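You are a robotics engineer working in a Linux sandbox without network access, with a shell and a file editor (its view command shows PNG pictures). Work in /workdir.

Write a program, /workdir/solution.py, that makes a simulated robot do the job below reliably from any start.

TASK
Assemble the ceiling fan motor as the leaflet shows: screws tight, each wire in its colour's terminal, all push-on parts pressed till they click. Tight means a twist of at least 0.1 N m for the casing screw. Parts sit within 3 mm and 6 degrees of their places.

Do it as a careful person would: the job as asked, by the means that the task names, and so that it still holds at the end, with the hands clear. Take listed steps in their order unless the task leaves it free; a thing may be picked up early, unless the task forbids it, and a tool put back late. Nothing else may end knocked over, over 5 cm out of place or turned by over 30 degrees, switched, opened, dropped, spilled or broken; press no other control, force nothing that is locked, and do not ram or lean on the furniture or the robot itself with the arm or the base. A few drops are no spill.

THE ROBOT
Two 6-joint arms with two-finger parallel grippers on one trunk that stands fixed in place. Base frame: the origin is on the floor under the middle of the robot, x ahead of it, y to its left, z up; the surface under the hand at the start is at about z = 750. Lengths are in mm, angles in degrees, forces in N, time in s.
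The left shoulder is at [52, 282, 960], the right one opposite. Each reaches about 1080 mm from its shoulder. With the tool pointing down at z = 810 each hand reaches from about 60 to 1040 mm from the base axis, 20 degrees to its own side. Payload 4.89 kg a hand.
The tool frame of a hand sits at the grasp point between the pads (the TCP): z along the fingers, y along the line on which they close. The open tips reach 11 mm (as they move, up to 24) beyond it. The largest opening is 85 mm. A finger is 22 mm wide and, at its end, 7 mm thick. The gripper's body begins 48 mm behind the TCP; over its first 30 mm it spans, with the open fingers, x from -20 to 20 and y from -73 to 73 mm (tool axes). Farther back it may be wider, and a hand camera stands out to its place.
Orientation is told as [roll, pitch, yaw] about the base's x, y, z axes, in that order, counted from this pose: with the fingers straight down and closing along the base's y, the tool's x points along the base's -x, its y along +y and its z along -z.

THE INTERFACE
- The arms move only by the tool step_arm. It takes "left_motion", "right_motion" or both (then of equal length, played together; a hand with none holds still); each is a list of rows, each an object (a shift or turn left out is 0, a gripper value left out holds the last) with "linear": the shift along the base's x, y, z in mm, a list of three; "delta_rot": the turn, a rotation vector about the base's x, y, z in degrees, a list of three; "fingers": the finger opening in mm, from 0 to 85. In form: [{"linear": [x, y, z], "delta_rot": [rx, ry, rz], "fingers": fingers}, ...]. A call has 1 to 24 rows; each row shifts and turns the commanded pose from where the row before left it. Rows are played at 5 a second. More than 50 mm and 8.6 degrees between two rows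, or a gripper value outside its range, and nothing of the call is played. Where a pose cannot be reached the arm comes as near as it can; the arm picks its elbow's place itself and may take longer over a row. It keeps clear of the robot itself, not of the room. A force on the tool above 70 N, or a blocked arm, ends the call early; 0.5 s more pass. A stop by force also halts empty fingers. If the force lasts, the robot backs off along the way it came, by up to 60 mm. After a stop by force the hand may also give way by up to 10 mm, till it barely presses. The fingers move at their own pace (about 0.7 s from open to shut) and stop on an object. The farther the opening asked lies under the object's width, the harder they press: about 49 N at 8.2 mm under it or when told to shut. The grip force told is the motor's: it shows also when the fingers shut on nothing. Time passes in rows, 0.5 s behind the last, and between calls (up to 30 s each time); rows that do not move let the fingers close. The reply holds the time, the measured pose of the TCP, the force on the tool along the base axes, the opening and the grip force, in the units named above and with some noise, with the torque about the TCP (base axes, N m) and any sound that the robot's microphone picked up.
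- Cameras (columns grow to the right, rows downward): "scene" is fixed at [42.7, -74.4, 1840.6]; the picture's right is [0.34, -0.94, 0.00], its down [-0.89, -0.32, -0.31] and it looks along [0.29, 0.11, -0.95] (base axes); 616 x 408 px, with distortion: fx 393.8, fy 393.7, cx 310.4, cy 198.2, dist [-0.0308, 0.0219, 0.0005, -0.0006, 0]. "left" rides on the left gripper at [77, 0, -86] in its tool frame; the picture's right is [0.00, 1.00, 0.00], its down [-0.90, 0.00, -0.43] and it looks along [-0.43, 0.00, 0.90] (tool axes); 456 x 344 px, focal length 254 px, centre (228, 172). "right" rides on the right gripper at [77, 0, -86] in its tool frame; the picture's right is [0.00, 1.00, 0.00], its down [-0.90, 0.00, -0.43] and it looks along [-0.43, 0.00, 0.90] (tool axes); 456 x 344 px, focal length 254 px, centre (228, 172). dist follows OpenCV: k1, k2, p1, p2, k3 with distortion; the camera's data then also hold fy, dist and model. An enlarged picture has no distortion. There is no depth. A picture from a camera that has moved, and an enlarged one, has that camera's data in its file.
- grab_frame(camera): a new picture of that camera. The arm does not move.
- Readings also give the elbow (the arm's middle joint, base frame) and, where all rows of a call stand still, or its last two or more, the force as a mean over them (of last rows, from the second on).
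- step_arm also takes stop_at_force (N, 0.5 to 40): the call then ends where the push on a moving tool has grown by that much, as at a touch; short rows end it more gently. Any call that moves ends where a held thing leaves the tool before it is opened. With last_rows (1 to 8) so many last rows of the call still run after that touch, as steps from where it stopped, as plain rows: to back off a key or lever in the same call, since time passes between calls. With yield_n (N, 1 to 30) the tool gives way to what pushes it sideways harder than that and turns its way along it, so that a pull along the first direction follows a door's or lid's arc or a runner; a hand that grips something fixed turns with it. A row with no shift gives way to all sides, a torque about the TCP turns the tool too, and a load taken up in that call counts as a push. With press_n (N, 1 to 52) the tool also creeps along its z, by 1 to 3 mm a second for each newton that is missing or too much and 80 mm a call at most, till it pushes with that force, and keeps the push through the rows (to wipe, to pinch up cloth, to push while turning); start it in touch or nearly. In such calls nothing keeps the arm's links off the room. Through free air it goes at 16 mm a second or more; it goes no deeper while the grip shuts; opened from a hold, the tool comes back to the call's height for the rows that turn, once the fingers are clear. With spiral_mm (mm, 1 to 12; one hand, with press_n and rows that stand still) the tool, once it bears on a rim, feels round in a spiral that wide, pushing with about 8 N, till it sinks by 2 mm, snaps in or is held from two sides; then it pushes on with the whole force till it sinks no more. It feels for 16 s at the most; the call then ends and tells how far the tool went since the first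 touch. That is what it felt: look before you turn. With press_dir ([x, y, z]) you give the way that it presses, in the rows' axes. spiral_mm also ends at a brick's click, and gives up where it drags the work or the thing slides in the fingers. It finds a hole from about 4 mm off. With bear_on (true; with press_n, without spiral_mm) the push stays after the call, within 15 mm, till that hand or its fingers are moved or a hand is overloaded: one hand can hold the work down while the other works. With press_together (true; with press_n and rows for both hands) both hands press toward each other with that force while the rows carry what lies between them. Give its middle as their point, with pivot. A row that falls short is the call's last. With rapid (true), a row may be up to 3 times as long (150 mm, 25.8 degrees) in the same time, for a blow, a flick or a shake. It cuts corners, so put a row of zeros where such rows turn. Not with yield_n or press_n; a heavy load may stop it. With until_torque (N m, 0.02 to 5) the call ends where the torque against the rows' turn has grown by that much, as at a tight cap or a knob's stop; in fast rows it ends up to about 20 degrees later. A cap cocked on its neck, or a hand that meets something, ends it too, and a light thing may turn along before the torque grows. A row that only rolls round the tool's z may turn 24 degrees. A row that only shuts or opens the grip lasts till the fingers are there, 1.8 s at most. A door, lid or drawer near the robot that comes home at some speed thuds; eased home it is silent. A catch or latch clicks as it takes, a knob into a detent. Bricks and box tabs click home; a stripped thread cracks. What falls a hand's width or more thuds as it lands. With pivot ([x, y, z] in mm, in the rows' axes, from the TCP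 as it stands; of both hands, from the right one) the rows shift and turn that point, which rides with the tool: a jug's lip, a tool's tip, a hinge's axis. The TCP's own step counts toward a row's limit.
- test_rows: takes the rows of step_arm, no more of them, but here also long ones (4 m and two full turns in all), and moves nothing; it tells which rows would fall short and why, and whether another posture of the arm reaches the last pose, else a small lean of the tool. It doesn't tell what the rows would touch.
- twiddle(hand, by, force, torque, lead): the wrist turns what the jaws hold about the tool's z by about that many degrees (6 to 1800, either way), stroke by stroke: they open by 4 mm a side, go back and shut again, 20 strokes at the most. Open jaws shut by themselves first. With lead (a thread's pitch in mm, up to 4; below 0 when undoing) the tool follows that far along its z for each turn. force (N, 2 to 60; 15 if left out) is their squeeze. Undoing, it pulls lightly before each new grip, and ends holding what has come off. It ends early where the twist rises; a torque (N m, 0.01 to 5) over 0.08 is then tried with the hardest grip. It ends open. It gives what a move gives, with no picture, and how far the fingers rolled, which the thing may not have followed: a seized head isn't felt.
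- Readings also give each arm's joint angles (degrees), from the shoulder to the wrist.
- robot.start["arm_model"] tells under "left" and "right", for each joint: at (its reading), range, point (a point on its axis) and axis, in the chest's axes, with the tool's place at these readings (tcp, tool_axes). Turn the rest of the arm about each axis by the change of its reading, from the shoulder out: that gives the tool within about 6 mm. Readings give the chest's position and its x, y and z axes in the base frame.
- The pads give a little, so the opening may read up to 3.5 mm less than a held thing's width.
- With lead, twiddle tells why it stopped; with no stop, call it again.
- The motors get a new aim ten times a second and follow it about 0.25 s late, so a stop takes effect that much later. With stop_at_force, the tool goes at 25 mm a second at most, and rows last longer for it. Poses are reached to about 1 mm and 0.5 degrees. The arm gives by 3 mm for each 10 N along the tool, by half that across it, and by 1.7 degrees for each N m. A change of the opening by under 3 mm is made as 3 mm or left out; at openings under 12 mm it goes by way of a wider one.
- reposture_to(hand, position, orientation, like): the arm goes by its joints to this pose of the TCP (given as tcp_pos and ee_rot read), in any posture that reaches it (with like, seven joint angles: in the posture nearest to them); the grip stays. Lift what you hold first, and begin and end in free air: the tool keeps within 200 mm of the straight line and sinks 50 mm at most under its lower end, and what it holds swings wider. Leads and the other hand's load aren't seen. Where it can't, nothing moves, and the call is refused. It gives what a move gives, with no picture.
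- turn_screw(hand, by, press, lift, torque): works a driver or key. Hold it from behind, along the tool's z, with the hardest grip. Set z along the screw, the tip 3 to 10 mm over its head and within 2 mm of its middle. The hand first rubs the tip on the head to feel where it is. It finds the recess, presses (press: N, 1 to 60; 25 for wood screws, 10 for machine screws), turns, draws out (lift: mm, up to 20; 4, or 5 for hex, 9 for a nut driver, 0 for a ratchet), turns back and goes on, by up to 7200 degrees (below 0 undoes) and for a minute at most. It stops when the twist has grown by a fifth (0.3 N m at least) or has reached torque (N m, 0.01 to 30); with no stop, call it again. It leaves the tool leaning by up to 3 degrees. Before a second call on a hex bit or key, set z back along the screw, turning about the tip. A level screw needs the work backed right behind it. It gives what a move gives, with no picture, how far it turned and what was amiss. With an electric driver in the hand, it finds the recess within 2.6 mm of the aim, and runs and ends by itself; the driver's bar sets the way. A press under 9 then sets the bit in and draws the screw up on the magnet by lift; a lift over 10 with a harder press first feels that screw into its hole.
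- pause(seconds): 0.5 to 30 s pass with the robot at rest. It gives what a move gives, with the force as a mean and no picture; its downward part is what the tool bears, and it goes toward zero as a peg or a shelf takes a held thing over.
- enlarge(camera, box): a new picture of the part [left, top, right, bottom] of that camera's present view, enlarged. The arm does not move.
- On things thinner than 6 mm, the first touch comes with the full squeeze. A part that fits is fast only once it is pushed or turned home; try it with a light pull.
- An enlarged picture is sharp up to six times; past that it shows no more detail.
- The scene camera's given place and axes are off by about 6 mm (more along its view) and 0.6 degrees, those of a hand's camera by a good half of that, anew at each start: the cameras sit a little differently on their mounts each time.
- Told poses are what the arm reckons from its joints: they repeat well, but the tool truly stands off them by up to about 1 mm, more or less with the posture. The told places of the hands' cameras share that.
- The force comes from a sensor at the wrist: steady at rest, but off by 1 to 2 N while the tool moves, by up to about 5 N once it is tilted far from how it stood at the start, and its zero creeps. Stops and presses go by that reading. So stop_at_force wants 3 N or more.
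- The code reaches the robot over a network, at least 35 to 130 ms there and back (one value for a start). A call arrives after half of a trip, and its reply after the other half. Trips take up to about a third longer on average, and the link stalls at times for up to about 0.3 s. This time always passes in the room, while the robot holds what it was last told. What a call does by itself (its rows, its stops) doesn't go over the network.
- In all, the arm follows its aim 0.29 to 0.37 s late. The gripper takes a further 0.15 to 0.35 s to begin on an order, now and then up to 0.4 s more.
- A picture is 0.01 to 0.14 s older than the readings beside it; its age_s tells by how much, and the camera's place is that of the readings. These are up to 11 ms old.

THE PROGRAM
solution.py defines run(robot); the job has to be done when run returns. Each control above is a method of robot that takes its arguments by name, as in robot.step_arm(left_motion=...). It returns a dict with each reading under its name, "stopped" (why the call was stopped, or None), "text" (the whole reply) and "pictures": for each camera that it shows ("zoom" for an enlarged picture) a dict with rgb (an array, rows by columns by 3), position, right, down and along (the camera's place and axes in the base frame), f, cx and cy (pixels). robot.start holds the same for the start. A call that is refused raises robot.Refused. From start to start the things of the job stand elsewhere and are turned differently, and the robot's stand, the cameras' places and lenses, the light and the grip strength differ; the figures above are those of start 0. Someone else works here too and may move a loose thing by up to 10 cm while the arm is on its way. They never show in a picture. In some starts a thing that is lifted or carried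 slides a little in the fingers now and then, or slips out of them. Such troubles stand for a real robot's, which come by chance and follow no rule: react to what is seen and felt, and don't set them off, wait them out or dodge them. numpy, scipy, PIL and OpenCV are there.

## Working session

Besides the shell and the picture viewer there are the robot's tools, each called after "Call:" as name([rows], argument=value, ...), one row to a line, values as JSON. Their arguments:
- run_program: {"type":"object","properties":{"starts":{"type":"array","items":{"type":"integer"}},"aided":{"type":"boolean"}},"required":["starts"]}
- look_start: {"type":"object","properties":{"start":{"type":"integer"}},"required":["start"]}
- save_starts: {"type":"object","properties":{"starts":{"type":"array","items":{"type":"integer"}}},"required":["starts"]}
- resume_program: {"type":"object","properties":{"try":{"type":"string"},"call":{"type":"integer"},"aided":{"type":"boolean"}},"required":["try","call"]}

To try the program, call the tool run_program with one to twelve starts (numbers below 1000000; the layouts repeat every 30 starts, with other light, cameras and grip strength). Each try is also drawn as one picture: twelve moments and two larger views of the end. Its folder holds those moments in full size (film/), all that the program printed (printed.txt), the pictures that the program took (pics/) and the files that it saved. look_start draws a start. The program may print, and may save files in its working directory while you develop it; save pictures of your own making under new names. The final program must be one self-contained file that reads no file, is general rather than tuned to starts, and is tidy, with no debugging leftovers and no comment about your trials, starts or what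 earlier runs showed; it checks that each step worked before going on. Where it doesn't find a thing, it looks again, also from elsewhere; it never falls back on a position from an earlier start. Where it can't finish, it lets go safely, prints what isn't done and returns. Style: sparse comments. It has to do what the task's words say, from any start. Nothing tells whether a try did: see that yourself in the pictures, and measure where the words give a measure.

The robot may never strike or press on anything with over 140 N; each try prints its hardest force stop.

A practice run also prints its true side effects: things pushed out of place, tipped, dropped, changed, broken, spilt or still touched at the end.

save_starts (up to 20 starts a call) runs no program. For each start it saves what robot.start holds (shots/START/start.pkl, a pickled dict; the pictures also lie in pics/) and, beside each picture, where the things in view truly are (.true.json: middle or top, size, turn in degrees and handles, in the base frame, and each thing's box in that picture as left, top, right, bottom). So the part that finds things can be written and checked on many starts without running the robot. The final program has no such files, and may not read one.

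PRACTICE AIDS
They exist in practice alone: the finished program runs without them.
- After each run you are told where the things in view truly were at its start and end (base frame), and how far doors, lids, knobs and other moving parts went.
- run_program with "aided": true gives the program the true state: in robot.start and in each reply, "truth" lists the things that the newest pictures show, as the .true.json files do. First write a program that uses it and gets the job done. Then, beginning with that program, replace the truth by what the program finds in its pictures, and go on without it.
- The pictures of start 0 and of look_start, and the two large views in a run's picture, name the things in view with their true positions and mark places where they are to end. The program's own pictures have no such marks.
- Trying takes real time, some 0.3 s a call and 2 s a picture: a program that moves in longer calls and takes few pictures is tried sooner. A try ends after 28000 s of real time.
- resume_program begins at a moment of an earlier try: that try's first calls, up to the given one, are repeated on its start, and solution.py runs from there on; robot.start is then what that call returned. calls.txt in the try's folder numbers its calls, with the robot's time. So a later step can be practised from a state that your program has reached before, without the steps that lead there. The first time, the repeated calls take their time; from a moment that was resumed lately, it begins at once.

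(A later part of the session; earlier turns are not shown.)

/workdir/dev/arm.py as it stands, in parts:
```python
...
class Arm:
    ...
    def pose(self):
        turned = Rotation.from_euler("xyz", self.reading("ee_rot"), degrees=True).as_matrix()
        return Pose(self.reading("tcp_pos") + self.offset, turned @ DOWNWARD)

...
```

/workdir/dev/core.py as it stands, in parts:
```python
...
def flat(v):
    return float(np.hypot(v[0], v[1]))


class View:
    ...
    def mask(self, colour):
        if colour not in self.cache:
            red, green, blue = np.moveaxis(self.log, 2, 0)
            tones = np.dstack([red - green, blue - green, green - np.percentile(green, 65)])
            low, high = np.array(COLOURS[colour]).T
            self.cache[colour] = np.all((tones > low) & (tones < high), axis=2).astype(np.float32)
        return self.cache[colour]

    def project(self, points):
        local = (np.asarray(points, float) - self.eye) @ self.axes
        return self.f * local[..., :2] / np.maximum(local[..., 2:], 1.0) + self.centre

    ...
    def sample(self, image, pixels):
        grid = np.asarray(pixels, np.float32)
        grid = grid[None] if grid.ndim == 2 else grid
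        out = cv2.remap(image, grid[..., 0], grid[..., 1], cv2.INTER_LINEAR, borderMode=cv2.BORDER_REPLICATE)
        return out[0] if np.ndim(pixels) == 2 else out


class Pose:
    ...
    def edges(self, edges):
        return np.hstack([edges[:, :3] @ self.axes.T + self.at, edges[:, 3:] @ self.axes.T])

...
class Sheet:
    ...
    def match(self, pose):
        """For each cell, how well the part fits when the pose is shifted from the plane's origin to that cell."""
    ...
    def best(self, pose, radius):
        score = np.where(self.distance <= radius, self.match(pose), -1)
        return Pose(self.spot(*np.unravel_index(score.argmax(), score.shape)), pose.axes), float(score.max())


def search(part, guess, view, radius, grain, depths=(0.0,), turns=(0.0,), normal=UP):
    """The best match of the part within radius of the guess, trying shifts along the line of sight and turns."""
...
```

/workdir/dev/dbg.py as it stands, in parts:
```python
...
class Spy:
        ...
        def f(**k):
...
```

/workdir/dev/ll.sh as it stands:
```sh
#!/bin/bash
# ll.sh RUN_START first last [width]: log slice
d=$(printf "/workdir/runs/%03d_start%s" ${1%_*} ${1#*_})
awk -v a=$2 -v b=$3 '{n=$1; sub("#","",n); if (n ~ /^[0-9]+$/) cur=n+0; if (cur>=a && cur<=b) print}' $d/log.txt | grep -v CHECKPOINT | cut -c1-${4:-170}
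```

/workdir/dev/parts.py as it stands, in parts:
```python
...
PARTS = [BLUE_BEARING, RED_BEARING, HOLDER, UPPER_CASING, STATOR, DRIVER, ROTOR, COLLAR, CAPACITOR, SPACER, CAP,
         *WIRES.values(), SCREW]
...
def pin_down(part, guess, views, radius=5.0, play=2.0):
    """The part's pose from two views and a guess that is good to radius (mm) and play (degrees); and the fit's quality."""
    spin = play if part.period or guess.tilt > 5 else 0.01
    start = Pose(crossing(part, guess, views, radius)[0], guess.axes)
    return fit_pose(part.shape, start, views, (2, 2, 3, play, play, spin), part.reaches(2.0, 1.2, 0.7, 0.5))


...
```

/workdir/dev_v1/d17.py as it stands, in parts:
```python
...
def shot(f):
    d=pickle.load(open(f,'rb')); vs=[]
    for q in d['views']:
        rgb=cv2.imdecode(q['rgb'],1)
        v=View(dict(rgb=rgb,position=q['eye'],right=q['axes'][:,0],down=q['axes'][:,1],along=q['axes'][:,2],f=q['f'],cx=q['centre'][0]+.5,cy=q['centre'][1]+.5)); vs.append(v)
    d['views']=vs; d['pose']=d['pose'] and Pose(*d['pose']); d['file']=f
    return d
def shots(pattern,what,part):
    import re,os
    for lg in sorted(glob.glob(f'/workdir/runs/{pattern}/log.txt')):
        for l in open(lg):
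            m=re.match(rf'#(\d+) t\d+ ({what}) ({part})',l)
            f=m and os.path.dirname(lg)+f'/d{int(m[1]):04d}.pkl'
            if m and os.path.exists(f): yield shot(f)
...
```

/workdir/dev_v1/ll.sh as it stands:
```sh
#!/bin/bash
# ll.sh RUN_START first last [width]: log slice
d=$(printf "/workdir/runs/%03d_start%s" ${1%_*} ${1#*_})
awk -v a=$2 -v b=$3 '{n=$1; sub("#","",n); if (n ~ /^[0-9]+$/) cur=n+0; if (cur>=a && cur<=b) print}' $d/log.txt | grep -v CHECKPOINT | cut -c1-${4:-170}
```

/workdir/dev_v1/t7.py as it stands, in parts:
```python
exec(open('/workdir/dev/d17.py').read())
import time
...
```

Call:
run_program(starts=[30,31,32,33,34,35,36,37,38,39,65,67], aided=true)

```text
start 30: the program ran to its end; ended at 296 s after 191 calls; force stops 0; side effects: none; picture: runs/025_start30/film.png
truly, at the start (base frame, mm): fan rotor middle [524.0, -105.0, 773.0], turned -90.0 degrees; wound stator middle [339.0, -105.0, 828.0], turned -177.0 degrees; brass spacer middle [264.0, 418.0, 770.0], turned 114.0 degrees; upper fan casing middle [512.0, 459.0, 784.0], turned 163.0 degrees; stop collar middle [314.0, 260.0, 775.0], turned -90.0 degrees; red-sealed bearing middle [314.0, 455.0, 775.0], turned -90.0 degrees; blue-sealed bearing middle [314.0, 385.0, 775.0], turned -90.0 degrees; casing screw middle [249.0, -75.0, 754.0], turned -107.0 degrees; nylon terminal holder middle [280.0, 50.0, 771.0], turned -142.0 degrees; running capacitor middle [295.0, -254.0, 775.0], turned -116.0 degrees; red wire tail middle [474.0, -220.0, 798.0], turned -90.0 degrees; rubber shaft cap middle [601.0, -279.0, 770.0], turned 44.0 degrees; fan leaflet middle [788.0, 123.0, 883.0], turned -80.0 degrees; red screwdriver middle [429.0,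 -295.0, 777.0], turned 180.0 degrees; lower fan casing middle [464.0, 110.0, 777.0], turned -90.0 degrees; fan job board middle [444.0, 110.0, 763.0], turned -90.0 degrees
truly, at the end (base frame, mm): fan rotor middle [524.0, -105.0, 773.0], turned -90.0 degrees; wound stator middle [339.0, -105.0, 828.0], turned -177.0 degrees; brass spacer middle [264.0, 418.0, 770.0], turned 114.0 degrees; upper fan casing middle [468.0, 411.0, 784.0], turned 163.0 degrees; stop collar middle [314.0, 260.0, 775.0], turned -90.0 degrees; red-sealed bearing middle [314.0, 455.0, 775.0], turned -90.0 degrees; blue-sealed bearing middle [314.0, 385.0, 775.0], turned -90.0 degrees; casing screw middle [360.0, 352.0, 766.0], turned -37.0 degrees; casing screw middle [489.0, 263.0, 766.0], turned -8.0 degrees; casing screw middle [249.0, -75.0, 754.0], turned -107.0 degrees; nylon terminal holder middle [280.0, 50.0, 771.0], turned -142.0 degrees; running capacitor middle [295.0, -254.0, 775.0], turned -116.0 degrees; rubber shaft cap middle [601.0, -279.0, 770.0], turned 44.0 degrees; lower fan casing middle [464.0, 110.0, 777.0], turned -90.0 degrees; fan job board middle [444.0, 110.0, 763.0], turned -90.0 degrees; fan leaflet middle [788.0, 123.0, 883.0], turned -80.0 degrees

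start 31: the program ran to its end; ended at 324 s after 203 calls; force stops 0; side effects: none; picture: runs/025_start31/film.png
truly, at the start (base frame, mm): fan rotor middle [474.0, -205.0, 773.0], turned -90.0 degrees; wound stator middle [304.0, -195.0, 828.0], turned -70.0 degrees; brass spacer middle [220.0, 134.0, 770.0], turned -170.0 degrees; upper fan casing middle [470.0, 376.0, 784.0], turned -179.0 degrees; stop collar middle [264.0, 160.0, 775.0], turned -90.0 degrees; red-sealed bearing middle [264.0, 355.0, 775.0], turned -90.0 degrees; blue-sealed bearing middle [264.0, 285.0, 775.0], turned -90.0 degrees; nylon terminal holder middle [253.0, -22.0, 771.0], turned -29.0 degrees; running capacitor middle [212.0, -329.0, 775.0], turned 17.0 degrees; red wire tail middle [424.0, -320.0, 798.0], turned -90.0 degrees; blue wire tail middle [334.0, -320.0, 798.0], turned -90.0 degrees; black wire tail middle [379.0, -320.0, 798.0], turned -90.0 degrees; rubber shaft cap middle [549.0, -68.0, 770.0], turned 74.0 degrees; fan leaflet middle [730.0, 35.0, 883.0], turned -101.0 degrees; red screwdriver middle [379.0, -395.0, 777.0], turned -180.0 degrees; lower fan casing middle [414.0, 10.0, 777.0], turned -90.0 degrees
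truly, at the end (base frame, mm): fan rotor middle [474.0, -205.0, 773.0], turned -90.0 degrees; wound stator middle [304.0, -195.0, 828.0], turned -70.0 degrees; brass spacer middle [220.0, 134.0, 770.0], turned -170.0 degrees; upper fan casing middle [470.0, 376.0, 784.0], turned -179.0 degrees; stop collar middle [264.0, 160.0, 775.0], turned -90.0 degrees; red-sealed bearing middle [264.0, 355.0, 775.0], turned -90.0 degrees; blue-sealed bearing middle [264.0, 285.0, 775.0], turned -90.0 degrees; casing screw middle [290.0, 238.0, 766.0], turned 137.0 degrees; casing screw middle [230.0, 73.0, 766.0], turned -127.0 degrees; nylon terminal holder middle [253.0, -22.0, 771.0], turned -29.0 degrees; running capacitor middle [212.0, -329.0, 775.0], turned 17.0 degrees; red wire tail middle [424.0, -320.0, 798.0], turned -90.0 degrees; blue wire tail middle [334.0, -320.0, 798.0], turned -90.0 degrees; black wire tail middle [379.0, -320.0, 798.0], turned -90.0 degrees; rubber shaft cap middle [506.0, -98.0, 770.0], turned 60.0 degrees; fan job board middle [394.0, 10.0, 763.0], turned -90.0 degrees

start 32: the program ran to its end; ended at 380 s after 233 calls; force stops 0; side effects: none; picture: runs/025_start32/film.png
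truly, at the start (base frame, mm): fan rotor middle [524.0, -205.0, 773.0], turned -90.0 degrees; wound stator middle [354.0, -195.0, 828.0], turned -70.0 degrees; brass spacer middle [260.0, 155.0, 770.0], turned 28.0 degrees; upper fan casing middle [489.0, 285.0, 784.0], turned -65.0 degrees; stop collar middle [314.0, 160.0, 775.0], turned -90.0 degrees; red-sealed bearing middle [314.0, 355.0, 775.0], turned -90.0 degrees; blue-sealed bearing middle [314.0, 285.0, 775.0], turned -90.0 degrees; casing screw middle [266.0, 248.0, 766.0], turned -11.0 degrees; casing screw middle [277.0, 350.0, 766.0], turned 27.0 degrees; casing screw middle [341.0, 103.0, 766.0], turned 93.0 degrees; nylon terminal holder middle [308.0, -25.0, 771.0], turned -1.0 degrees; running capacitor middle [264.0, -301.0, 775.0], turned -100.0 degrees; red wire tail middle [474.0, -320.0, 798.0], turned -90.0 degrees; blue wire tail middle [384.0, -320.0, 798.0], turned -90.0 degrees; black wire tail middle [429.0, -320.0, 798.0], turned -90.0 degrees; rubber shaft cap middle [618.0, -374.0, 770.0], turned -145.0 degrees
truly, at the end (base frame, mm): fan rotor middle [524.0, -205.0, 773.0], turned -90.0 degrees; wound stator middle [354.0, -195.0, 828.0], turned -70.0 degrees; brass spacer middle [260.0, 155.0, 770.0], turned 28.0 degrees; upper fan casing middle [489.0, 285.0, 784.0], turned -65.0 degrees; stop collar middle [314.0, 160.0, 775.0], turned -90.0 degrees; red-sealed bearing middle [314.0, 355.0, 775.0], turned -90.0 degrees; blue-sealed bearing middle [314.0, 285.0, 775.0], turned -90.0 degrees; casing screw middle [266.0, 248.0, 766.0], turned -11.0 degrees; casing screw middle [277.0, 350.0, 766.0], turned 27.0 degrees; casing screw middle [341.0, 103.0, 766.0], turned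 93.0 degrees; nylon terminal holder middle [308.0, -25.0, 771.0], turned -1.0 degrees; running capacitor middle [264.0, -301.0, 775.0], turned -100.0 degrees; red wire tail middle [474.0, -320.0, 798.0], turned -90.0 degrees; blue wire tail middle [384.0, -320.0, 798.0], turned -90.0 degrees; black wire tail middle [429.0, -320.0, 798.0], turned -90.0 degrees; rubber shaft cap middle [618.0, -374.0, 770.0], turned -145.0 degrees

start 33: the program ran to its end; ended at 254 s after 158 calls; force stops 0; side effects: none; picture: runs/025_start33/film.png
truly, at the start (base frame, mm): fan rotor middle [624.0, -255.0, 773.0], turned -90.0 degrees; wound stator middle [454.0, -245.0, 828.0], turned -70.0 degrees; brass spacer middle [473.0, 131.0, 770.0], turned 174.0 degrees; upper fan casing middle [618.0, 313.0, 784.0], turned -174.0 degrees; stop collar middle [414.0, 110.0, 775.0], turned -90.0 degrees; red-sealed bearing middle [414.0, 305.0, 775.0], turned -90.0 degrees; blue-sealed bearing middle [414.0, 235.0, 775.0], turned -90.0 degrees; casing screw middle [337.0, 149.0, 754.0], turned 159.0 degrees; casing screw middle [589.0, 143.0, 766.0], turned 1.0 degrees; casing screw middle [339.0, 92.0, 754.0], turned 136.0 degrees; nylon terminal holder middle [399.0, -29.0, 771.0], turned -47.0 degrees; running capacitor middle [381.0, -439.0, 775.0], turned -26.0 degrees; red wire tail middle [574.0, -370.0, 798.0], turned -90.0 degrees; blue wire tail middle [484.0, -370.0, 798.0], turned -90.0 degrees; black wire tail middle [529.0, -370.0, 798.0], turned -90.0 degrees; rubber shaft cap middle [724.0, -391.0, 770.0], turned 170.0 degrees
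truly, at the end (base frame, mm): fan rotor middle [624.0, -255.0, 773.0], turned -90.0 degrees; wound stator middle [454.0, -245.0, 828.0], turned -70.0 degrees; brass spacer middle [473.0, 131.0, 770.0], turned 174.0 degrees; upper fan casing middle [618.0, 313.0, 784.0], turned -174.0 degrees; stop collar middle [414.0, 110.0, 775.0], turned -90.0 degrees; red-sealed bearing middle [414.0, 305.0, 775.0], turned -90.0 degrees; blue-sealed bearing middle [414.0, 235.0, 775.0], turned -90.0 degrees; casing screw middle [337.0, 149.0, 754.0], turned 159.0 degrees; casing screw middle [589.0, 143.0, 766.0], turned 1.0 degrees; casing screw middle [339.0, 92.0, 754.0], turned 136.0 degrees; nylon terminal holder middle [399.0, -29.0, 771.0], turned -47.0 degrees; running capacitor middle [381.0, -439.0, 775.0], turned -26.0 degrees; red wire tail middle [574.0, -370.0, 798.0], turned -90.0 degrees; blue wire tail middle [484.0, -370.0, 798.0], turned -90.0 degrees; black wire tail middle [529.0, -370.0, 798.0], turned -90.0 degrees; rubber shaft cap middle [724.0, -391.0, 770.0], turned 170.0 degrees

start 34: the program ran to its end; ended at 274 s after 157 calls; force stops 0; side effects: none; picture: runs/025_start34/film.png
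truly, at the start (base frame, mm): fan rotor middle [574.0, -155.0, 773.0], turned -90.0 degrees; wound stator middle [404.0, -145.0, 828.0], turned -70.0 degrees; brass spacer middle [336.0, 275.0, 770.0], turned -177.0 degrees; upper fan casing middle [545.0, 441.0, 784.0], turned 20.0 degrees; stop collar middle [364.0, 210.0, 775.0], turned -90.0 degrees; red-sealed bearing middle [364.0, 405.0, 775.0], turned -90.0 degrees; blue-sealed bearing middle [364.0, 335.0, 775.0], turned -90.0 degrees; casing screw middle [526.0, 231.0, 766.0], turned 44.0 degrees; casing screw middle [326.0, 98.0, 766.0], turned -169.0 degrees; nylon terminal holder middle [353.0, -8.0, 771.0], turned -78.0 degrees; running capacitor middle [347.0, -330.0, 775.0], turned -153.0 degrees; red wire tail middle [524.0, -270.0, 798.0], turned -90.0 degrees; blue wire tail middle [434.0, -270.0, 798.0], turned -90.0 degrees; black wire tail middle [479.0, -270.0, 798.0], turned -90.0 degrees; rubber shaft cap middle [616.0, -323.0, 770.0], turned -128.0 degrees; red screwdriver middle [479.0, -345.0, 777.0], turned -180.0 degrees
truly, at the end (base frame, mm): fan rotor middle [574.0, -155.0, 773.0], turned -90.0 degrees; wound stator middle [404.0, -145.0, 828.0], turned -70.0 degrees; brass spacer middle [336.0, 275.0, 770.0], turned -177.0 degrees; upper fan casing middle [545.0, 441.0, 784.0], turned 20.0 degrees; stop collar middle [364.0, 210.0, 775.0], turned -90.0 degrees; red-sealed bearing middle [364.0, 405.0, 775.0], turned -90.0 degrees; blue-sealed bearing middle [364.0, 335.0, 775.0], turned -90.0 degrees; casing screw middle [526.0, 231.0, 766.0], turned 44.0 degrees; casing screw middle [324.0, 369.0, 766.0], turned 76.0 degrees; casing screw middle [326.0, 98.0, 766.0],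 turned -169.0 degrees; nylon terminal holder middle [353.0, -8.0, 771.0], turned -78.0 degrees; running capacitor middle [347.0, -330.0, 775.0], turned -153.0 degrees; red wire tail middle [524.0, -270.0, 798.0], turned -90.0 degrees; blue wire tail middle [434.0, -270.0, 798.0], turned -90.0 degrees; black wire tail middle [479.0, -270.0, 798.0], turned -90.0 degrees; rubber shaft cap middle [616.0, -323.0, 770.0], turned -128.0 degrees

start 35: the program ran to its end; ended at 255 s after 155 calls; force stops 0; side effects: none; picture: runs/025_start35/film.png
truly, at the start (base frame, mm): fan rotor middle [624.0, -155.0, 773.0], turned -90.0 degrees; wound stator middle [394.0, -167.0, 825.0], turned -34.0 degrees; brass spacer middle [370.0, 371.0, 770.0], turned 14.0 degrees; upper fan casing middle [594.0, 366.0, 784.0], turned 107.0 degrees; stop collar middle [414.0, 210.0, 775.0], turned -90.0 degrees; red-sealed bearing middle [414.0, 405.0, 775.0], turned -90.0 degrees; blue-sealed bearing middle [414.0, 335.0, 775.0], turned -90.0 degrees; casing screw middle [381.0, 277.0, 766.0], turned -127.0 degrees; casing screw middle [573.0, 204.0, 766.0], turned 155.0 degrees; casing screw middle [360.0, 248.0, 765.0], turned 180.0 degrees; nylon terminal holder middle [403.0, -8.0, 771.0], turned -78.0 degrees; running capacitor middle [371.0, -328.0, 776.0], turned -151.0 degrees; red wire tail middle [574.0, -270.0, 798.0], turned -90.0 degrees; blue wire tail middle [484.0, -270.0, 798.0], turned -90.0 degrees; black wire tail middle [529.0, -270.0, 798.0], turned -90.0 degrees; rubber shaft cap middle [667.0, -287.0, 770.0], turned -49.0 degrees
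truly, at the end (base frame, mm): fan rotor middle [624.0, -155.0, 773.0], turned -90.0 degrees; wound stator middle [394.0, -167.0, 825.0], turned -34.0 degrees; brass spacer middle [370.0, 371.0, 770.0], turned 14.0 degrees; upper fan casing middle [594.0, 366.0, 784.0], turned 107.0 degrees; stop collar middle [414.0, 210.0, 775.0], turned -90.0 degrees; red-sealed bearing middle [414.0, 405.0, 775.0], turned -90.0 degrees; blue-sealed bearing middle [414.0, 335.0, 775.0], turned -90.0 degrees; casing screw middle [381.0, 277.0, 766.0], turned -127.0 degrees; casing screw middle [573.0, 204.0, 766.0], turned 155.0 degrees; casing screw middle [360.0, 248.0, 765.0], turned 180.0 degrees; nylon terminal holder middle [403.0, -8.0, 771.0], turned -78.0 degrees; running capacitor middle [371.0, -328.0, 776.0], turned -151.0 degrees; red wire tail middle [574.0, -270.0, 798.0], turned -90.0 degrees; blue wire tail middle [484.0, -270.0, 798.0], turned -90.0 degrees; black wire tail middle [529.0, -270.0, 798.0], turned -90.0 degrees; rubber shaft cap middle [667.0, -287.0, 770.0], turned -49.0 degrees

start 36: the program ran to its end; ended at 316 s after 201 calls; force stops 0; side effects: none; picture: runs/025_start36/film.png
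truly, at the start (base frame, mm): fan rotor middle [474.0, -255.0, 773.0], turned -90.0 degrees; wound stator middle [304.0, -245.0, 828.0], turned -70.0 degrees; brass spacer middle [212.0, -27.0, 770.0], turned -35.0 degrees; upper fan casing middle [446.0, 292.0, 784.0], turned 164.0 degrees; stop collar middle [264.0, 110.0, 775.0], turned -90.0 degrees; red-sealed bearing middle [264.0, 305.0, 775.0], turned -90.0 degrees; blue-sealed bearing middle [264.0, 235.0, 775.0], turned -90.0 degrees; nylon terminal holder middle [253.0, -108.0, 771.0], turned -78.0 degrees; running capacitor middle [220.0, -362.0, 775.0], turned 20.0 degrees; rubber shaft cap middle [546.0, -375.0, 770.0], turned 33.0 degrees; fan leaflet middle [702.0, -71.0, 883.0], turned -86.0 degrees; red screwdriver middle [379.0, -445.0, 777.0], turned -180.0 degrees
truly, at the end (base frame, mm): fan rotor middle [474.0, -255.0, 773.0], turned -90.0 degrees; wound stator middle [304.0, -245.0, 828.0], turned -70.0 degrees; brass spacer middle [212.0, -27.0, 770.0], turned -35.0 degrees; upper fan casing middle [446.0, 292.0, 784.0], turned 164.0 degrees; stop collar middle [264.0, 110.0, 775.0], turned -90.0 degrees; red-sealed bearing middle [264.0, 305.0, 775.0], turned -90.0 degrees; blue-sealed bearing middle [264.0, 235.0, 775.0], turned -90.0 degrees; casing screw middle [230.0, 78.0, 766.0], turned 117.0 degrees; casing screw middle [287.0, 71.0, 766.0], turned -93.0 degrees; casing screw middle [201.0, 168.0, 754.0], turned -169.0 degrees; nylon terminal holder middle [253.0, -108.0, 771.0], turned -78.0 degrees; running capacitor middle [220.0, -362.0, 775.0], turned 20.0 degrees; rubber shaft cap middle [546.0, -375.0, 770.0], turned 33.0 degrees; fan job board middle [394.0, -40.0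, 763.0], turned -90.0 degrees; lower fan casing middle [414.0, -40.0, 777.0], turned -90.0 degrees

start 37: the program ran to its end; ended at 315 s after 208 calls; force stops 0; side effects: none; picture: runs/025_start37/film.png
truly, at the start (base frame, mm): fan rotor middle [524.0, -155.0, 773.0], turned -90.0 degrees; wound stator middle [289.0, -178.0, 824.0], turned -6.0 degrees; brass spacer middle [308.0, 449.0, 770.0], turned -19.0 degrees; upper fan casing middle [495.0, 429.0, 784.0], turned -21.0 degrees; stop collar middle [314.0, 210.0, 775.0], turned -90.0 degrees; red-sealed bearing middle [314.0, 405.0, 775.0], turned -90.0 degrees; blue-sealed bearing middle [314.0, 335.0, 775.0], turned -90.0 degrees; nylon terminal holder middle [276.0, -6.0, 771.0], turned 127.0 degrees; running capacitor middle [286.0, -318.0, 776.0], turned 120.0 degrees; red wire tail middle [474.0, -270.0, 798.0], turned -90.0 degrees; blue wire tail middle [384.0, -270.0, 798.0], turned -90.0 degrees; black wire tail middle [429.0, -270.0, 798.0], turned -90.0 degrees; rubber shaft cap middle [567.0, -323.0, 770.0], turned -33.0 degrees; fan leaflet middle [778.0, -10.0, 883.0], turned -81.0 degrees; lower fan casing middle [464.0, 60.0, 777.0], turned -90.0 degrees; red screwdriver middle [429.0, -345.0, 777.0], turned -180.0 degrees
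truly, at the end (base frame, mm): fan rotor middle [524.0, -155.0, 773.0], turned -90.0 degrees; wound stator middle [289.0, -178.0, 824.0], turned -6.0 degrees; brass spacer middle [308.0, 449.0, 770.0], turned -19.0 degrees; upper fan casing middle [495.0, 429.0, 784.0], turned -21.0 degrees; stop collar middle [314.0, 210.0, 775.0], turned -90.0 degrees; red-sealed bearing middle [314.0, 405.0, 775.0], turned -90.0 degrees; blue-sealed bearing middle [314.0, 335.0, 775.0], turned -90.0 degrees; casing screw middle [251.0, 342.0, 754.0], turned -114.0 degrees; casing screw middle [277.0, 316.0, 766.0], turned 96.0 degrees; casing screw middle [330.0, 241.0, 766.0], turned -65.0 degrees; nylon terminal holder middle [276.0, -6.0, 771.0], turned 127.0 degrees; running capacitor middle [286.0, -318.0, 776.0], turned 120.0 degrees; red wire tail middle [474.0, -270.0, 798.0], turned -90.0 degrees; blue wire tail middle [384.0, -270.0, 798.0], turned -90.0 degrees; black wire tail middle [429.0, -270.0, 798.0], turned -90.0 degrees; rubber shaft cap middle [567.0, -323.0, 770.0], turned -33.0 degrees

start 38: the program ran to its end; ended at 304 s after 182 calls; force stops 0; side effects: none; picture: runs/025_start38/film.png
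truly, at the start (base frame, mm): fan rotor middle [524.0, -205.0, 773.0], turned -90.0 degrees; wound stator middle [354.0, -195.0, 828.0], turned -70.0 degrees; brass spacer middle [264.0, 369.0, 770.0], turned -60.0 degrees; upper fan casing middle [489.0, 285.0, 784.0], turned -65.0 degrees; stop collar middle [314.0, 160.0, 775.0], turned -90.0 degrees; red-sealed bearing middle [314.0, 355.0, 775.0], turned -90.0 degrees; blue-sealed bearing middle [314.0, 285.0, 775.0], turned -90.0 degrees; casing screw middle [233.0, -80.0, 754.0], turned 175.0 degrees; casing screw middle [237.0, 209.0, 754.0], turned 142.0 degrees; casing screw middle [236.0, -226.0, 754.0], turned 162.0 degrees; nylon terminal holder middle [303.0, -58.0, 771.0], turned -78.0 degrees; running capacitor middle [344.0, -306.0, 775.0], turned -106.0 degrees; red wire tail middle [474.0, -320.0, 798.0], turned -90.0 degrees; blue wire tail middle [384.0, -320.0, 798.0], turned -90.0 degrees; black wire tail middle [429.0, -320.0, 798.0], turned -90.0 degrees; rubber shaft cap middle [600.0, -360.0, 770.0], turned 8.0 degrees
truly, at the end (base frame, mm): fan rotor middle [524.0, -205.0, 773.0], turned -90.0 degrees; wound stator middle [354.0, -195.0, 828.0], turned -70.0 degrees; brass spacer middle [264.0, 369.0, 770.0], turned -60.0 degrees; upper fan casing middle [489.0, 285.0, 784.0], turned -65.0 degrees; stop collar middle [314.0, 160.0, 775.0], turned -90.0 degrees; red-sealed bearing middle [314.0, 355.0, 775.0], turned -90.0 degrees; blue-sealed bearing middle [314.0, 285.0, 775.0], turned -90.0 degrees; casing screw middle [233.0, -80.0, 754.0], turned 175.0 degrees; casing screw middle [237.0, 209.0, 754.0], turned 142.0 degrees; casing screw middle [236.0, -226.0, 754.0],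 turned 162.0 degrees; nylon terminal holder middle [303.0, -58.0, 771.0], turned -78.0 degrees; red wire tail middle [474.0, -320.0, 798.0], turned -90.0 degrees; rubber shaft cap middle [600.0, -360.0, 770.0], turned 8.0 degrees; fan job board middle [444.0, 10.0, 763.0], turned -90.0 degrees; lower fan casing middle [464.0, 10.0, 777.0], turned -90.0 degrees; red screwdriver middle [429.0, -395.0, 777.0], turned -180.0 degrees

start 39: the program ran to its end; ended at 379 s after 246 calls; force stops 0; side effects: none; picture: runs/025_start39/film.png
truly, at the start (base frame, mm): fan rotor middle [624.0, -205.0, 773.0], turned -90.0 degrees; wound stator middle [454.0, -195.0, 828.0], turned -70.0 degrees; brass spacer middle [386.0, 467.0, 761.0], turned 176.0 degrees; upper fan casing middle [608.0, 376.0, 784.0], turned 172.0 degrees; stop collar middle [414.0, 160.0, 775.0], turned -90.0 degrees; red-sealed bearing middle [414.0, 355.0, 775.0], turned -90.0 degrees; blue-sealed bearing middle [414.0, 285.0, 775.0], turned -90.0 degrees; casing screw middle [355.0, 118.0, 760.0], turned -138.0 degrees; casing screw middle [425.0, 108.0, 766.0], turned 120.0 degrees; casing screw middle [349.0, -107.0, 754.0], turned -26.0 degrees; nylon terminal holder middle [403.0, -58.0, 771.0], turned -78.0 degrees; running capacitor middle [397.0, -373.0, 775.0], turned -99.0 degrees; red wire tail middle [574.0, -320.0, 798.0], turned -90.0 degrees; blue wire tail middle [484.0, -320.0, 798.0], turned -90.0 degrees; black wire tail middle [529.0, -320.0, 798.0], turned -90.0 degrees; rubber shaft cap middle [702.0, -334.0, 770.0], turned -20.0 degrees
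truly, at the end (base frame, mm): fan rotor middle [624.0, -205.0, 773.0], turned -90.0 degrees; wound stator middle [454.0, -195.0, 828.0], turned -70.0 degrees; brass spacer middle [386.0, 467.0, 761.0], turned 176.0 degrees; upper fan casing middle [608.0, 376.0, 784.0], turned 172.0 degrees; stop collar middle [414.0, 160.0, 775.0], turned -90.0 degrees; red-sealed bearing middle [414.0, 355.0, 775.0], turned -90.0 degrees; blue-sealed bearing middle [414.0, 285.0, 775.0], turned -90.0 degrees; casing screw middle [355.0, 118.0, 760.0], turned -138.0 degrees; casing screw middle [425.0, 108.0, 766.0], turned 120.0 degrees; casing screw middle [349.0, -107.0, 754.0], turned -26.0 degrees; nylon terminal holder middle [403.0, -58.0, 771.0], turned -78.0 degrees; running capacitor middle [397.0, -373.0, 775.0], turned -99.0 degrees; rubber shaft cap middle [702.0, -334.0, 770.0], turned -20.0 degrees; fan job board middle [544.0, 10.0, 763.0], turned -90.0 degrees; lower fan casing middle [564.0, 10.0, 777.0], turned -90.0 degrees

start 65: the program ran to its end; ended at 257 s after 156 calls; force stops 0; side effects: none; picture: runs/025_start65/film.png
truly, at the start (base frame, mm): fan rotor middle [624.0, -155.0, 773.0], turned -90.0 degrees; wound stator middle [394.0, -167.0, 825.0], turned -34.0 degrees; brass spacer middle [370.0, 371.0, 770.0], turned 14.0 degrees; upper fan casing middle [594.0, 366.0, 784.0], turned 107.0 degrees; stop collar middle [414.0, 210.0, 775.0], turned -90.0 degrees; red-sealed bearing middle [414.0, 405.0, 775.0], turned -90.0 degrees; blue-sealed bearing middle [414.0, 335.0, 775.0], turned -90.0 degrees; casing screw middle [381.0, 277.0, 766.0], turned -127.0 degrees; casing screw middle [573.0, 204.0, 766.0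], turned 155.0 degrees; casing screw middle [360.0, 248.0, 765.0], turned 180.0 degrees; nylon terminal holder middle [403.0, -8.0, 771.0], turned -78.0 degrees; running capacitor middle [371.0, -328.0, 776.0], turned -151.0 degrees; red wire tail middle [574.0, -270.0, 798.0], turned -90.0 degrees; blue wire tail middle [484.0, -270.0, 798.0], turned -90.0 degrees; black wire tail middle [529.0, -270.0, 798.0], turned -90.0 degrees; rubber shaft cap middle [667.0, -287.0, 770.0], turned -49.0 degrees
truly, at the end (base frame, mm): fan rotor middle [624.0, -155.0, 773.0], turned -90.0 degrees; wound stator middle [394.0, -167.0, 825.0], turned -34.0 degrees; brass spacer middle [370.0, 371.0, 770.0], turned 14.0 degrees; upper fan casing middle [594.0, 366.0, 784.0], turned 107.0 degrees; stop collar middle [414.0, 210.0, 775.0], turned -90.0 degrees; red-sealed bearing middle [414.0, 405.0, 775.0], turned -90.0 degrees; blue-sealed bearing middle [414.0, 335.0, 775.0], turned -90.0 degrees; casing screw middle [381.0, 277.0, 766.0], turned -127.0 degrees; casing screw middle [573.0, 204.0, 766.0], turned 155.0 degrees; casing screw middle [360.0, 248.0, 765.0], turned 180.0 degrees; nylon terminal holder middle [403.0, -8.0, 771.0], turned -78.0 degrees; running capacitor middle [371.0, -328.0, 776.0], turned -151.0 degrees; red wire tail middle [574.0, -270.0, 798.0], turned -90.0 degrees; blue wire tail middle [484.0, -270.0, 798.0], turned -90.0 degrees; black wire tail middle [529.0, -270.0, 798.0], turned -90.0 degrees; rubber shaft cap middle [667.0, -287.0, 770.0], turned -49.0 degrees

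start 67: the program ran to its end; ended at 308 s after 207 calls; force stops 0; side effects: none; picture: runs/025_start67/film.png
truly, at the start (base frame, mm): fan rotor middle [524.0, -155.0, 773.0], turned -90.0 degrees; wound stator middle [289.0, -178.0, 824.0], turned -6.0 degrees; brass spacer middle [308.0, 449.0, 770.0], turned -19.0 degrees; upper fan casing middle [495.0, 429.0, 784.0], turned -21.0 degrees; stop collar middle [314.0, 210.0, 775.0], turned -90.0 degrees; red-sealed bearing middle [314.0, 405.0, 775.0], turned -90.0 degrees; blue-sealed bearing middle [314.0, 335.0, 775.0], turned -90.0 degrees; nylon terminal holder middle [276.0, -6.0, 771.0], turned 127.0 degrees; running capacitor middle [286.0, -318.0, 776.0], turned 120.0 degrees; red wire tail middle [474.0, -270.0, 798.0], turned -90.0 degrees; blue wire tail middle [384.0, -270.0, 798.0], turned -90.0 degrees; black wire tail middle [429.0, -270.0, 798.0], turned -90.0 degrees; rubber shaft cap middle [567.0, -323.0, 770.0], turned -33.0 degrees; fan leaflet middle [778.0, -10.0, 883.0], turned -81.0 degrees; lower fan casing middle [464.0, 60.0, 777.0], turned -90.0 degrees; red screwdriver middle [429.0, -345.0, 777.0], turned -180.0 degrees
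truly, at the end (base frame, mm): fan rotor middle [524.0, -155.0, 773.0], turned -90.0 degrees; wound stator middle [289.0, -178.0, 824.0], turned -6.0 degrees; brass spacer middle [308.0, 449.0, 770.0], turned -19.0 degrees; upper fan casing middle [495.0, 429.0, 784.0], turned -21.0 degrees; stop collar middle [314.0, 210.0, 775.0], turned -90.0 degrees; red-sealed bearing middle [314.0, 405.0, 775.0], turned -90.0 degrees; blue-sealed bearing middle [314.0, 335.0, 775.0], turned -90.0 degrees; casing screw middle [251.0, 342.0, 754.0], turned -114.0 degrees; casing screw middle [277.0, 316.0, 766.0], turned 96.0 degrees; casing screw middle [330.0, 241.0, 766.0], turned -65.0 degrees; nylon terminal holder middle [276.0, -6.0, 771.0], turned 127.0 degrees; running capacitor middle [286.0, -318.0, 776.0], turned 120.0 degrees; red wire tail middle [474.0, -270.0, 798.0], turned -90.0 degrees; blue wire tail middle [384.0, -270.0, 798.0], turned -90.0 degrees; black wire tail middle [429.0, -270.0, 798.0], turned -90.0 degrees; rubber shaft cap middle [567.0, -323.0, 770.0], turned -33.0 degrees
```

```bash
cd /workdir && cat > dev/insp.py <<'E'
import sys,re,glob,collections,numpy as np
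# insp.py RUN: per part, scores of inspections that were on a true thing / not
good=collections.defaultdict(list); bad=collections.defaultdict(list)
for lg in sorted(glob.glob(f'/workdir/runs/{int(sys.argv[1]):03d}_start*/log.txt')):
    s=lg.split('start')[1].split('/')[0]; L=open(lg).read().split('\n')
    for i,l in enumerate(L):
        if re.search('FAILED|TROUBLE|NOT HOME',l): print(s,l[:140])
        m=re.match(r'#(\d+) t\d+ inspect (.*) (left|right) <([-\d.]+),([-\d.]+),([-\d.]+) t([\d.]+).*> ([-\d.]+)',l)
        if not m: continue
        p=np.array([float(m[4]),float(m[5])]); best=None
        for q in L[i+1:i+5]:
            t=re.match(r'   truth .* \[([-\d]+),([-\d]+),([-\d]+)\] z.* tilt (\d+)',q)
            if not t: break
            d=np.hypot(*(p-[float(t[1]),float(t[2])]))
            if best is None or d<best[0]: best=(d,float(t[4]))
        ok=best and best[0]<(12 if m[2] in('terminal holder','rubber cap','stator') or 'wire' in m[2] else 4) and abs(min(float(m[7]),180-float(m[7]))-min(best[1],180-best[1]))<(5 if m[2]=='stator' else 15)
        if best is None and m[2]=='screwdriver': ok=float(m[8])>.45
        (good if ok else bad)[m[2]].append((float(m[8]),f'{s}:{m[1]}'))
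for k in good: print(k, len(good[k]),'low',[f'{a:.2f}@{b}' for a,b in sorted(good[k])[:3]],'| false',len(bad[k]),[f'{a:.2f}@{b}' for a,b in sorted(bad[k])[::-1][:3]])
E
python3 dev/insp.py 25
```

```text
blue bearing 12 low ['0.97@33:60', '0.98@32:60', '0.98@34:60'] | false 0 []
red bearing 12 low ['0.97@33:66', '0.98@30:89', '0.98@32:76'] | false 0 []
terminal holder 12 low ['0.77@31:85', '0.80@32:84', '0.80@33:72'] | false 0 []
upper casing 12 low ['0.82@35:79', '0.83@31:91', '0.83@33:78'] | false 1 ['0.21@30:103']
stator 12 low ['0.53@35:85', '0.53@39:85', '0.57@32:96'] | false 0 []
screwdriver 12 low ['0.72@31:102', '0.72@35:90', '0.72@36:92'] | false 0 []
rotor 12 low ['0.93@35:95', '0.94@30:128', '0.94@31:107'] | false 0 []
stop collar 12 low ['0.91@33:101', '0.93@30:134', '0.93@31:113'] | false 0 []
capacitor 12 low ['0.79@31:120', '0.80@37:129', '0.81@34:107'] | false 0 []
spacer 11 low ['0.58@32:137', '0.63@30:147', '0.79@38:126'] | false 3 ['0.52@39:127', '0.43@39:112', '0.42@39:121']
rubber cap 12 low ['0.91@31:143', '0.91@32:144', '0.91@33:121'] | false 7 ['0.40@31:134', '0.37@39:143', '0.34@39:134']
red wire 12 low ['0.33@39:196', '0.46@36:132', '0.59@39:205'] | false 1 ['0.51@31:149']
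blue wire 12 low ['0.67@31:155', '0.69@33:133', '0.69@35:132'] | false 0 []
black wire 14 low ['0.35@36:144', '0.40@36:153', '0.42@32:162'] | false 3 ['0.47@36:183', '0.17@36:159', '0.09@36:176']
screw 35 low ['0.64@30:191', '0.64@33:152', '0.66@30:178'] | false 9 ['0.52@31:203', '0.32@39:237', '0.27@32:219']
```

```bash
cd /workdir && cat > dev/mv.py <<'E'
import sys,glob
from PIL import Image
# mv.py RUN scale cols start:call ...
r=int(sys.argv[1]); sc=float(sys.argv[2]); cols=int(sys.argv[3]); ims=[]
for a in sys.argv[4:]:
    s,c=a.split(':'); ims+=[Image.open(f) for f in sorted(glob.glob(f'/workdir/runs/{r:03d}_start{s}/v{int(c):04d}_*.jpg'))]
w,h=int(457*sc),int(345*sc)
M=Image.new('RGB',(w*cols,h*((len(ims)+cols-1)//cols)))
for k,i in enumerate(ims): M.paste(i.resize((w,h),Image.LANCZOS),((k%cols)*w,(k//cols)*h))
M.save('/workdir/m.png')
E
python3 dev/mv.py 25 0.62 6 39:112 39:127 32:137 39:196 36:132 31:149 36:144 36:183 32:162 31:203 31:134 35:85; dev/ll.sh 25_39 106 128 | grep -E "^#|truth"; dev/ll.sh 25_31 144 150 | grep -E "^#|truth";  dev/ll.sh 25_31 198 204 | grep -E "^#|truth"
```

```text
#107 t184 inspect capacitor right <396.6,-373.3,775.1 t89.2 b-170 y-169.0> 0.81
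   truth running capacitor [397,-373,775] z[762,789] tilt 90 yaw -99
#107 t184 STEP spacer
#112 t191 inspect spacer right <698.1,-333.9,773.8 t89.1 b169 y168.9> 0.43
   truth brass spacer [386,467,761] z[747,776] tilt 90 yaw 176
#116 t194 spot spacer (([140.0,-344.0] 0.79) ([56.0,-299.0] 0.52))
#121 t200 inspect spacer right <698.2,-334.0,774.1 t88.7 b169 y169.3> 0.42
   truth brass spacer [386,467,761] z[747,776] tilt 90 yaw 176
#127 t206 inspect spacer right <631.8,-287.2,774.6 t91.4 b-84 y-83.9> 0.52
   truth brass spacer [386,467,761] z[747,776] tilt 90 yaw 176
#127 t206 STEP rubber cap
#149 t241 inspect red wire right <403.9,-389.4,783.4 t93.1 b11 y10.8> 0.51
   truth red wire tail [424,-320,798] z[765,832] tilt 0 yaw -90
#149 t241 STEP blue wire
#203 t324 inspect screw right <294.4,-31.0,771.1 t31.9 b99 y100.7> 0.52
   truth casing screw [290,238,766] z[758,774] tilt 79 yaw 137
   truth casing screw [230,73,766] z[758,774] tilt 79 yaw -127
#203 t324 DONE
```

View /workdir/m.png

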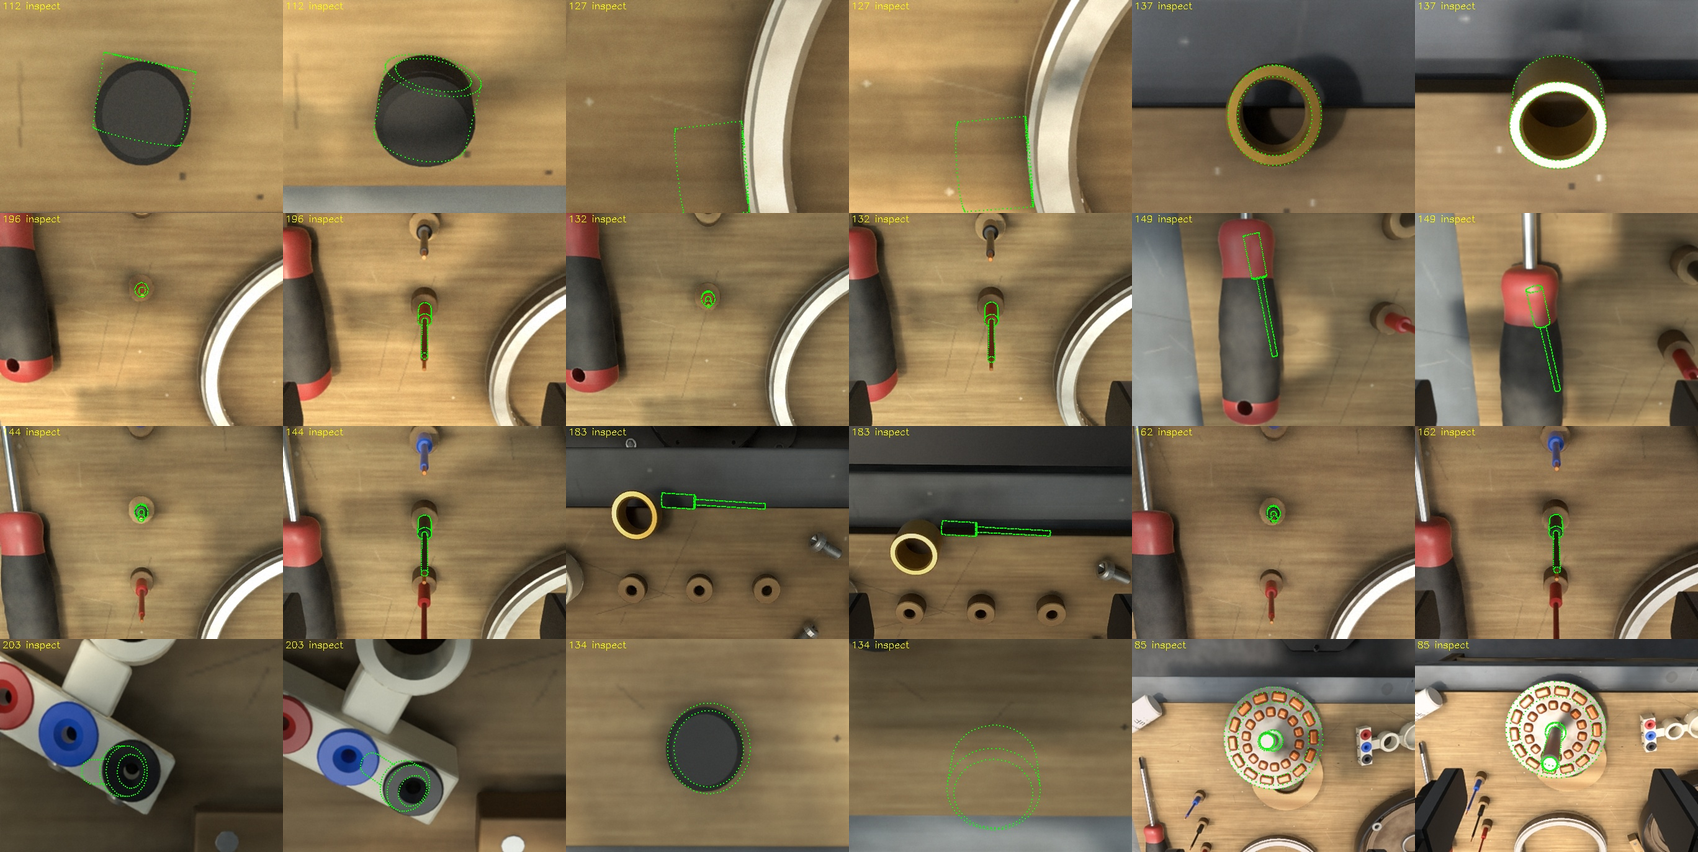

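```bash
cd /workdir && cat > dev/t11.py <<'E'
exec(open('/workdir/dev/d17.py').read())
import collections
from multiprocessing import Pool
KEY={'red bearing': 'red-sealed', 'blue bearing': 'blue-sealed', 'upper casing': 'upper', 'screw': 'casing screw', 'rubber cap': 'shaft cap'}
def istrue(d,part,pose):
    for t in d['truth']:
        if KEY.get(part.name,part.name) in t['name'] and flat(pose.at[:2]-np.array(t['centre'][:2]))<(12 if part.name in('terminal holder','rubber cap','stator') or 'wire' in part.name else 4): return True
    return False
def one(f):
    d=shot(f); part=next(p for p in PARTS if p.name==d['part']); pose=d['pose']; V=d['views']
    bare=replace(part,colour=None)
    ag=[search(bare,pose,v,0,0.3+part.extent/110)[1] for v in V]
    cov=[float(v.sample(v.mask(part.colour),v.project(pose.edges(part.flesh)[:,:3])).mean()) for v in V]
    sh=pin_down(part,pose,V,0.5,1)[1]
    return part.name,istrue(d,part,pose),f.split('start')[1].replace('/d0',':')[:-4],np.mean(ag),min(ag),max(cov),min(cov),sh
fs=[d['file'] for d in shots('02[45]_start*','inspect','(?!screwdriver)')]
R=Pool(8).map(one,fs); pickle.dump(R,open('/tmp/R.pkl','wb'))
for n in dict.fromkeys(r[0] for r in R):
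    T=np.array([r[3:] for r in R if r[0]==n and r[1]])
    print(n,len(T),'min agree,minagree,maxcov,mincov,share',T.min(0).round(2),'med',np.median(T,0).round(2))
    for r in sorted([r for r in R if r[0]==n and not r[1]],key=lambda r:-r[3])[:3]: print('     false',r[2],np.round(r[3:],2))
E
time OMP_NUM_THREADS=1 python3 dev/t11.py; grep -m1 "spot spacer" runs/025_start39/log.txt; nproc
```

```text
red bearing 19 min agree,minagree,maxcov,mincov,share [0.97 0.96 1.   1.   0.88] med [0.98 0.98 1.   1.   0.93]
rotor 18 min agree,minagree,maxcov,mincov,share [0.93 0.92 1.   1.   0.73] med [0.94 0.93 1.   1.   0.84]
stator 23 min agree,minagree,maxcov,mincov,share [0.43 0.4  0.44 0.17 0.39] med [0.75 0.71 0.55 0.44 0.78]
     false 0:164 [0.15 0.14 0.13 0.05 0.29]
spacer 17 min agree,minagree,maxcov,mincov,share [0.82 0.75 1.   0.   0.81] med [0.86 0.76 1.   1.   0.92]
     false 39:127 [0.52 0.5  1.   1.   0.45]
     false 39:112 [0.43 0.39 0.75 0.67 0.43]
     false 39:121 [0.42 0.38 0.67 0.67 0.47]
upper casing 19 min agree,minagree,maxcov,mincov,share [0.82 0.76 0.88 0.83 0.79] med [0.85 0.81 0.88 0.88 0.85]
     false 30:103 [0.21 0.21 0.85 0.83 0.26]
     false 0:276 [0.21 0.17 1.   0.96 0.22]
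blue bearing 18 min agree,minagree,maxcov,mincov,share [0.97 0.96 1.   1.   0.64] med [0.98 0.98 1.   1.   0.92]
stop collar 16 min agree,minagree,maxcov,mincov,share [0.91 0.9  1.   1.   0.7 ] med [0.94 0.93 1.   1.   0.85]
terminal holder 16 min agree,minagree,maxcov,mincov,share [0.77 0.76 1.   1.   0.74] med [0.81 0.8  1.   1.   0.84]
capacitor 16 min agree,minagree,maxcov,mincov,share [0.79 0.72 1.   1.   0.79] med [0.84 0.77 1.   1.   0.86]
red wire 16 min agree,minagree,maxcov,mincov,share [0.61 0.46 0.39 0.02 0.56] med [0.68 0.57 1.   0.64 0.75]
     false 31:149 [0.51 0.43 0.75 0.75 0.34]
blue wire 16 min agree,minagree,maxcov,mincov,share [0.67 0.56 1.   0.72 0.56] med [0.71 0.64 1.   1.   0.69]
black wire 18 min agree,minagree,maxcov,mincov,share [0.66 0.57 0.38 0.   0.53] med [0.69 0.62 0.62 0.36 0.75]
     false 36:183 [0.47 0.42 1.   1.   0.37]
     false 36:176 [0.25 0.15 0.46 0.   0.2 ]
     false 36:159 [0.2  0.17 0.58 0.47 0.23]
rubber cap 16 min agree,minagree,maxcov,mincov,share [0.91 0.85 1.   1.   0.89] med [0.92 0.87 1.   1.   0.92]
     false 31:134 [0.43 0.08 1.   0.   0.17]
     false 39:134 [0.38 0.37 0.67 0.38 0.47]
     false 39:143 [0.38 0.25 1.   0.58 0.46]
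screw 39 min agree,minagree,maxcov,mincov,share [0.64 0.57 1.   0.88 0.64] med [0.71 0.66 1.   1.   0.75]
     false 31:203 [0.52 0.43 0.69 0.62 0.35]
     false 32:205 [0.35 0.31 0.38 0.08 0.56]
     false 39:237 [0.32 0.23 1.   0.75 0.29]
#54 t62 spot spacer (([139.0,-344.0] 0.87) ([-177.0,447.0] 0.83))
2
real	0m13.855s
user	0m22.482s
sys	0m1.502s
```

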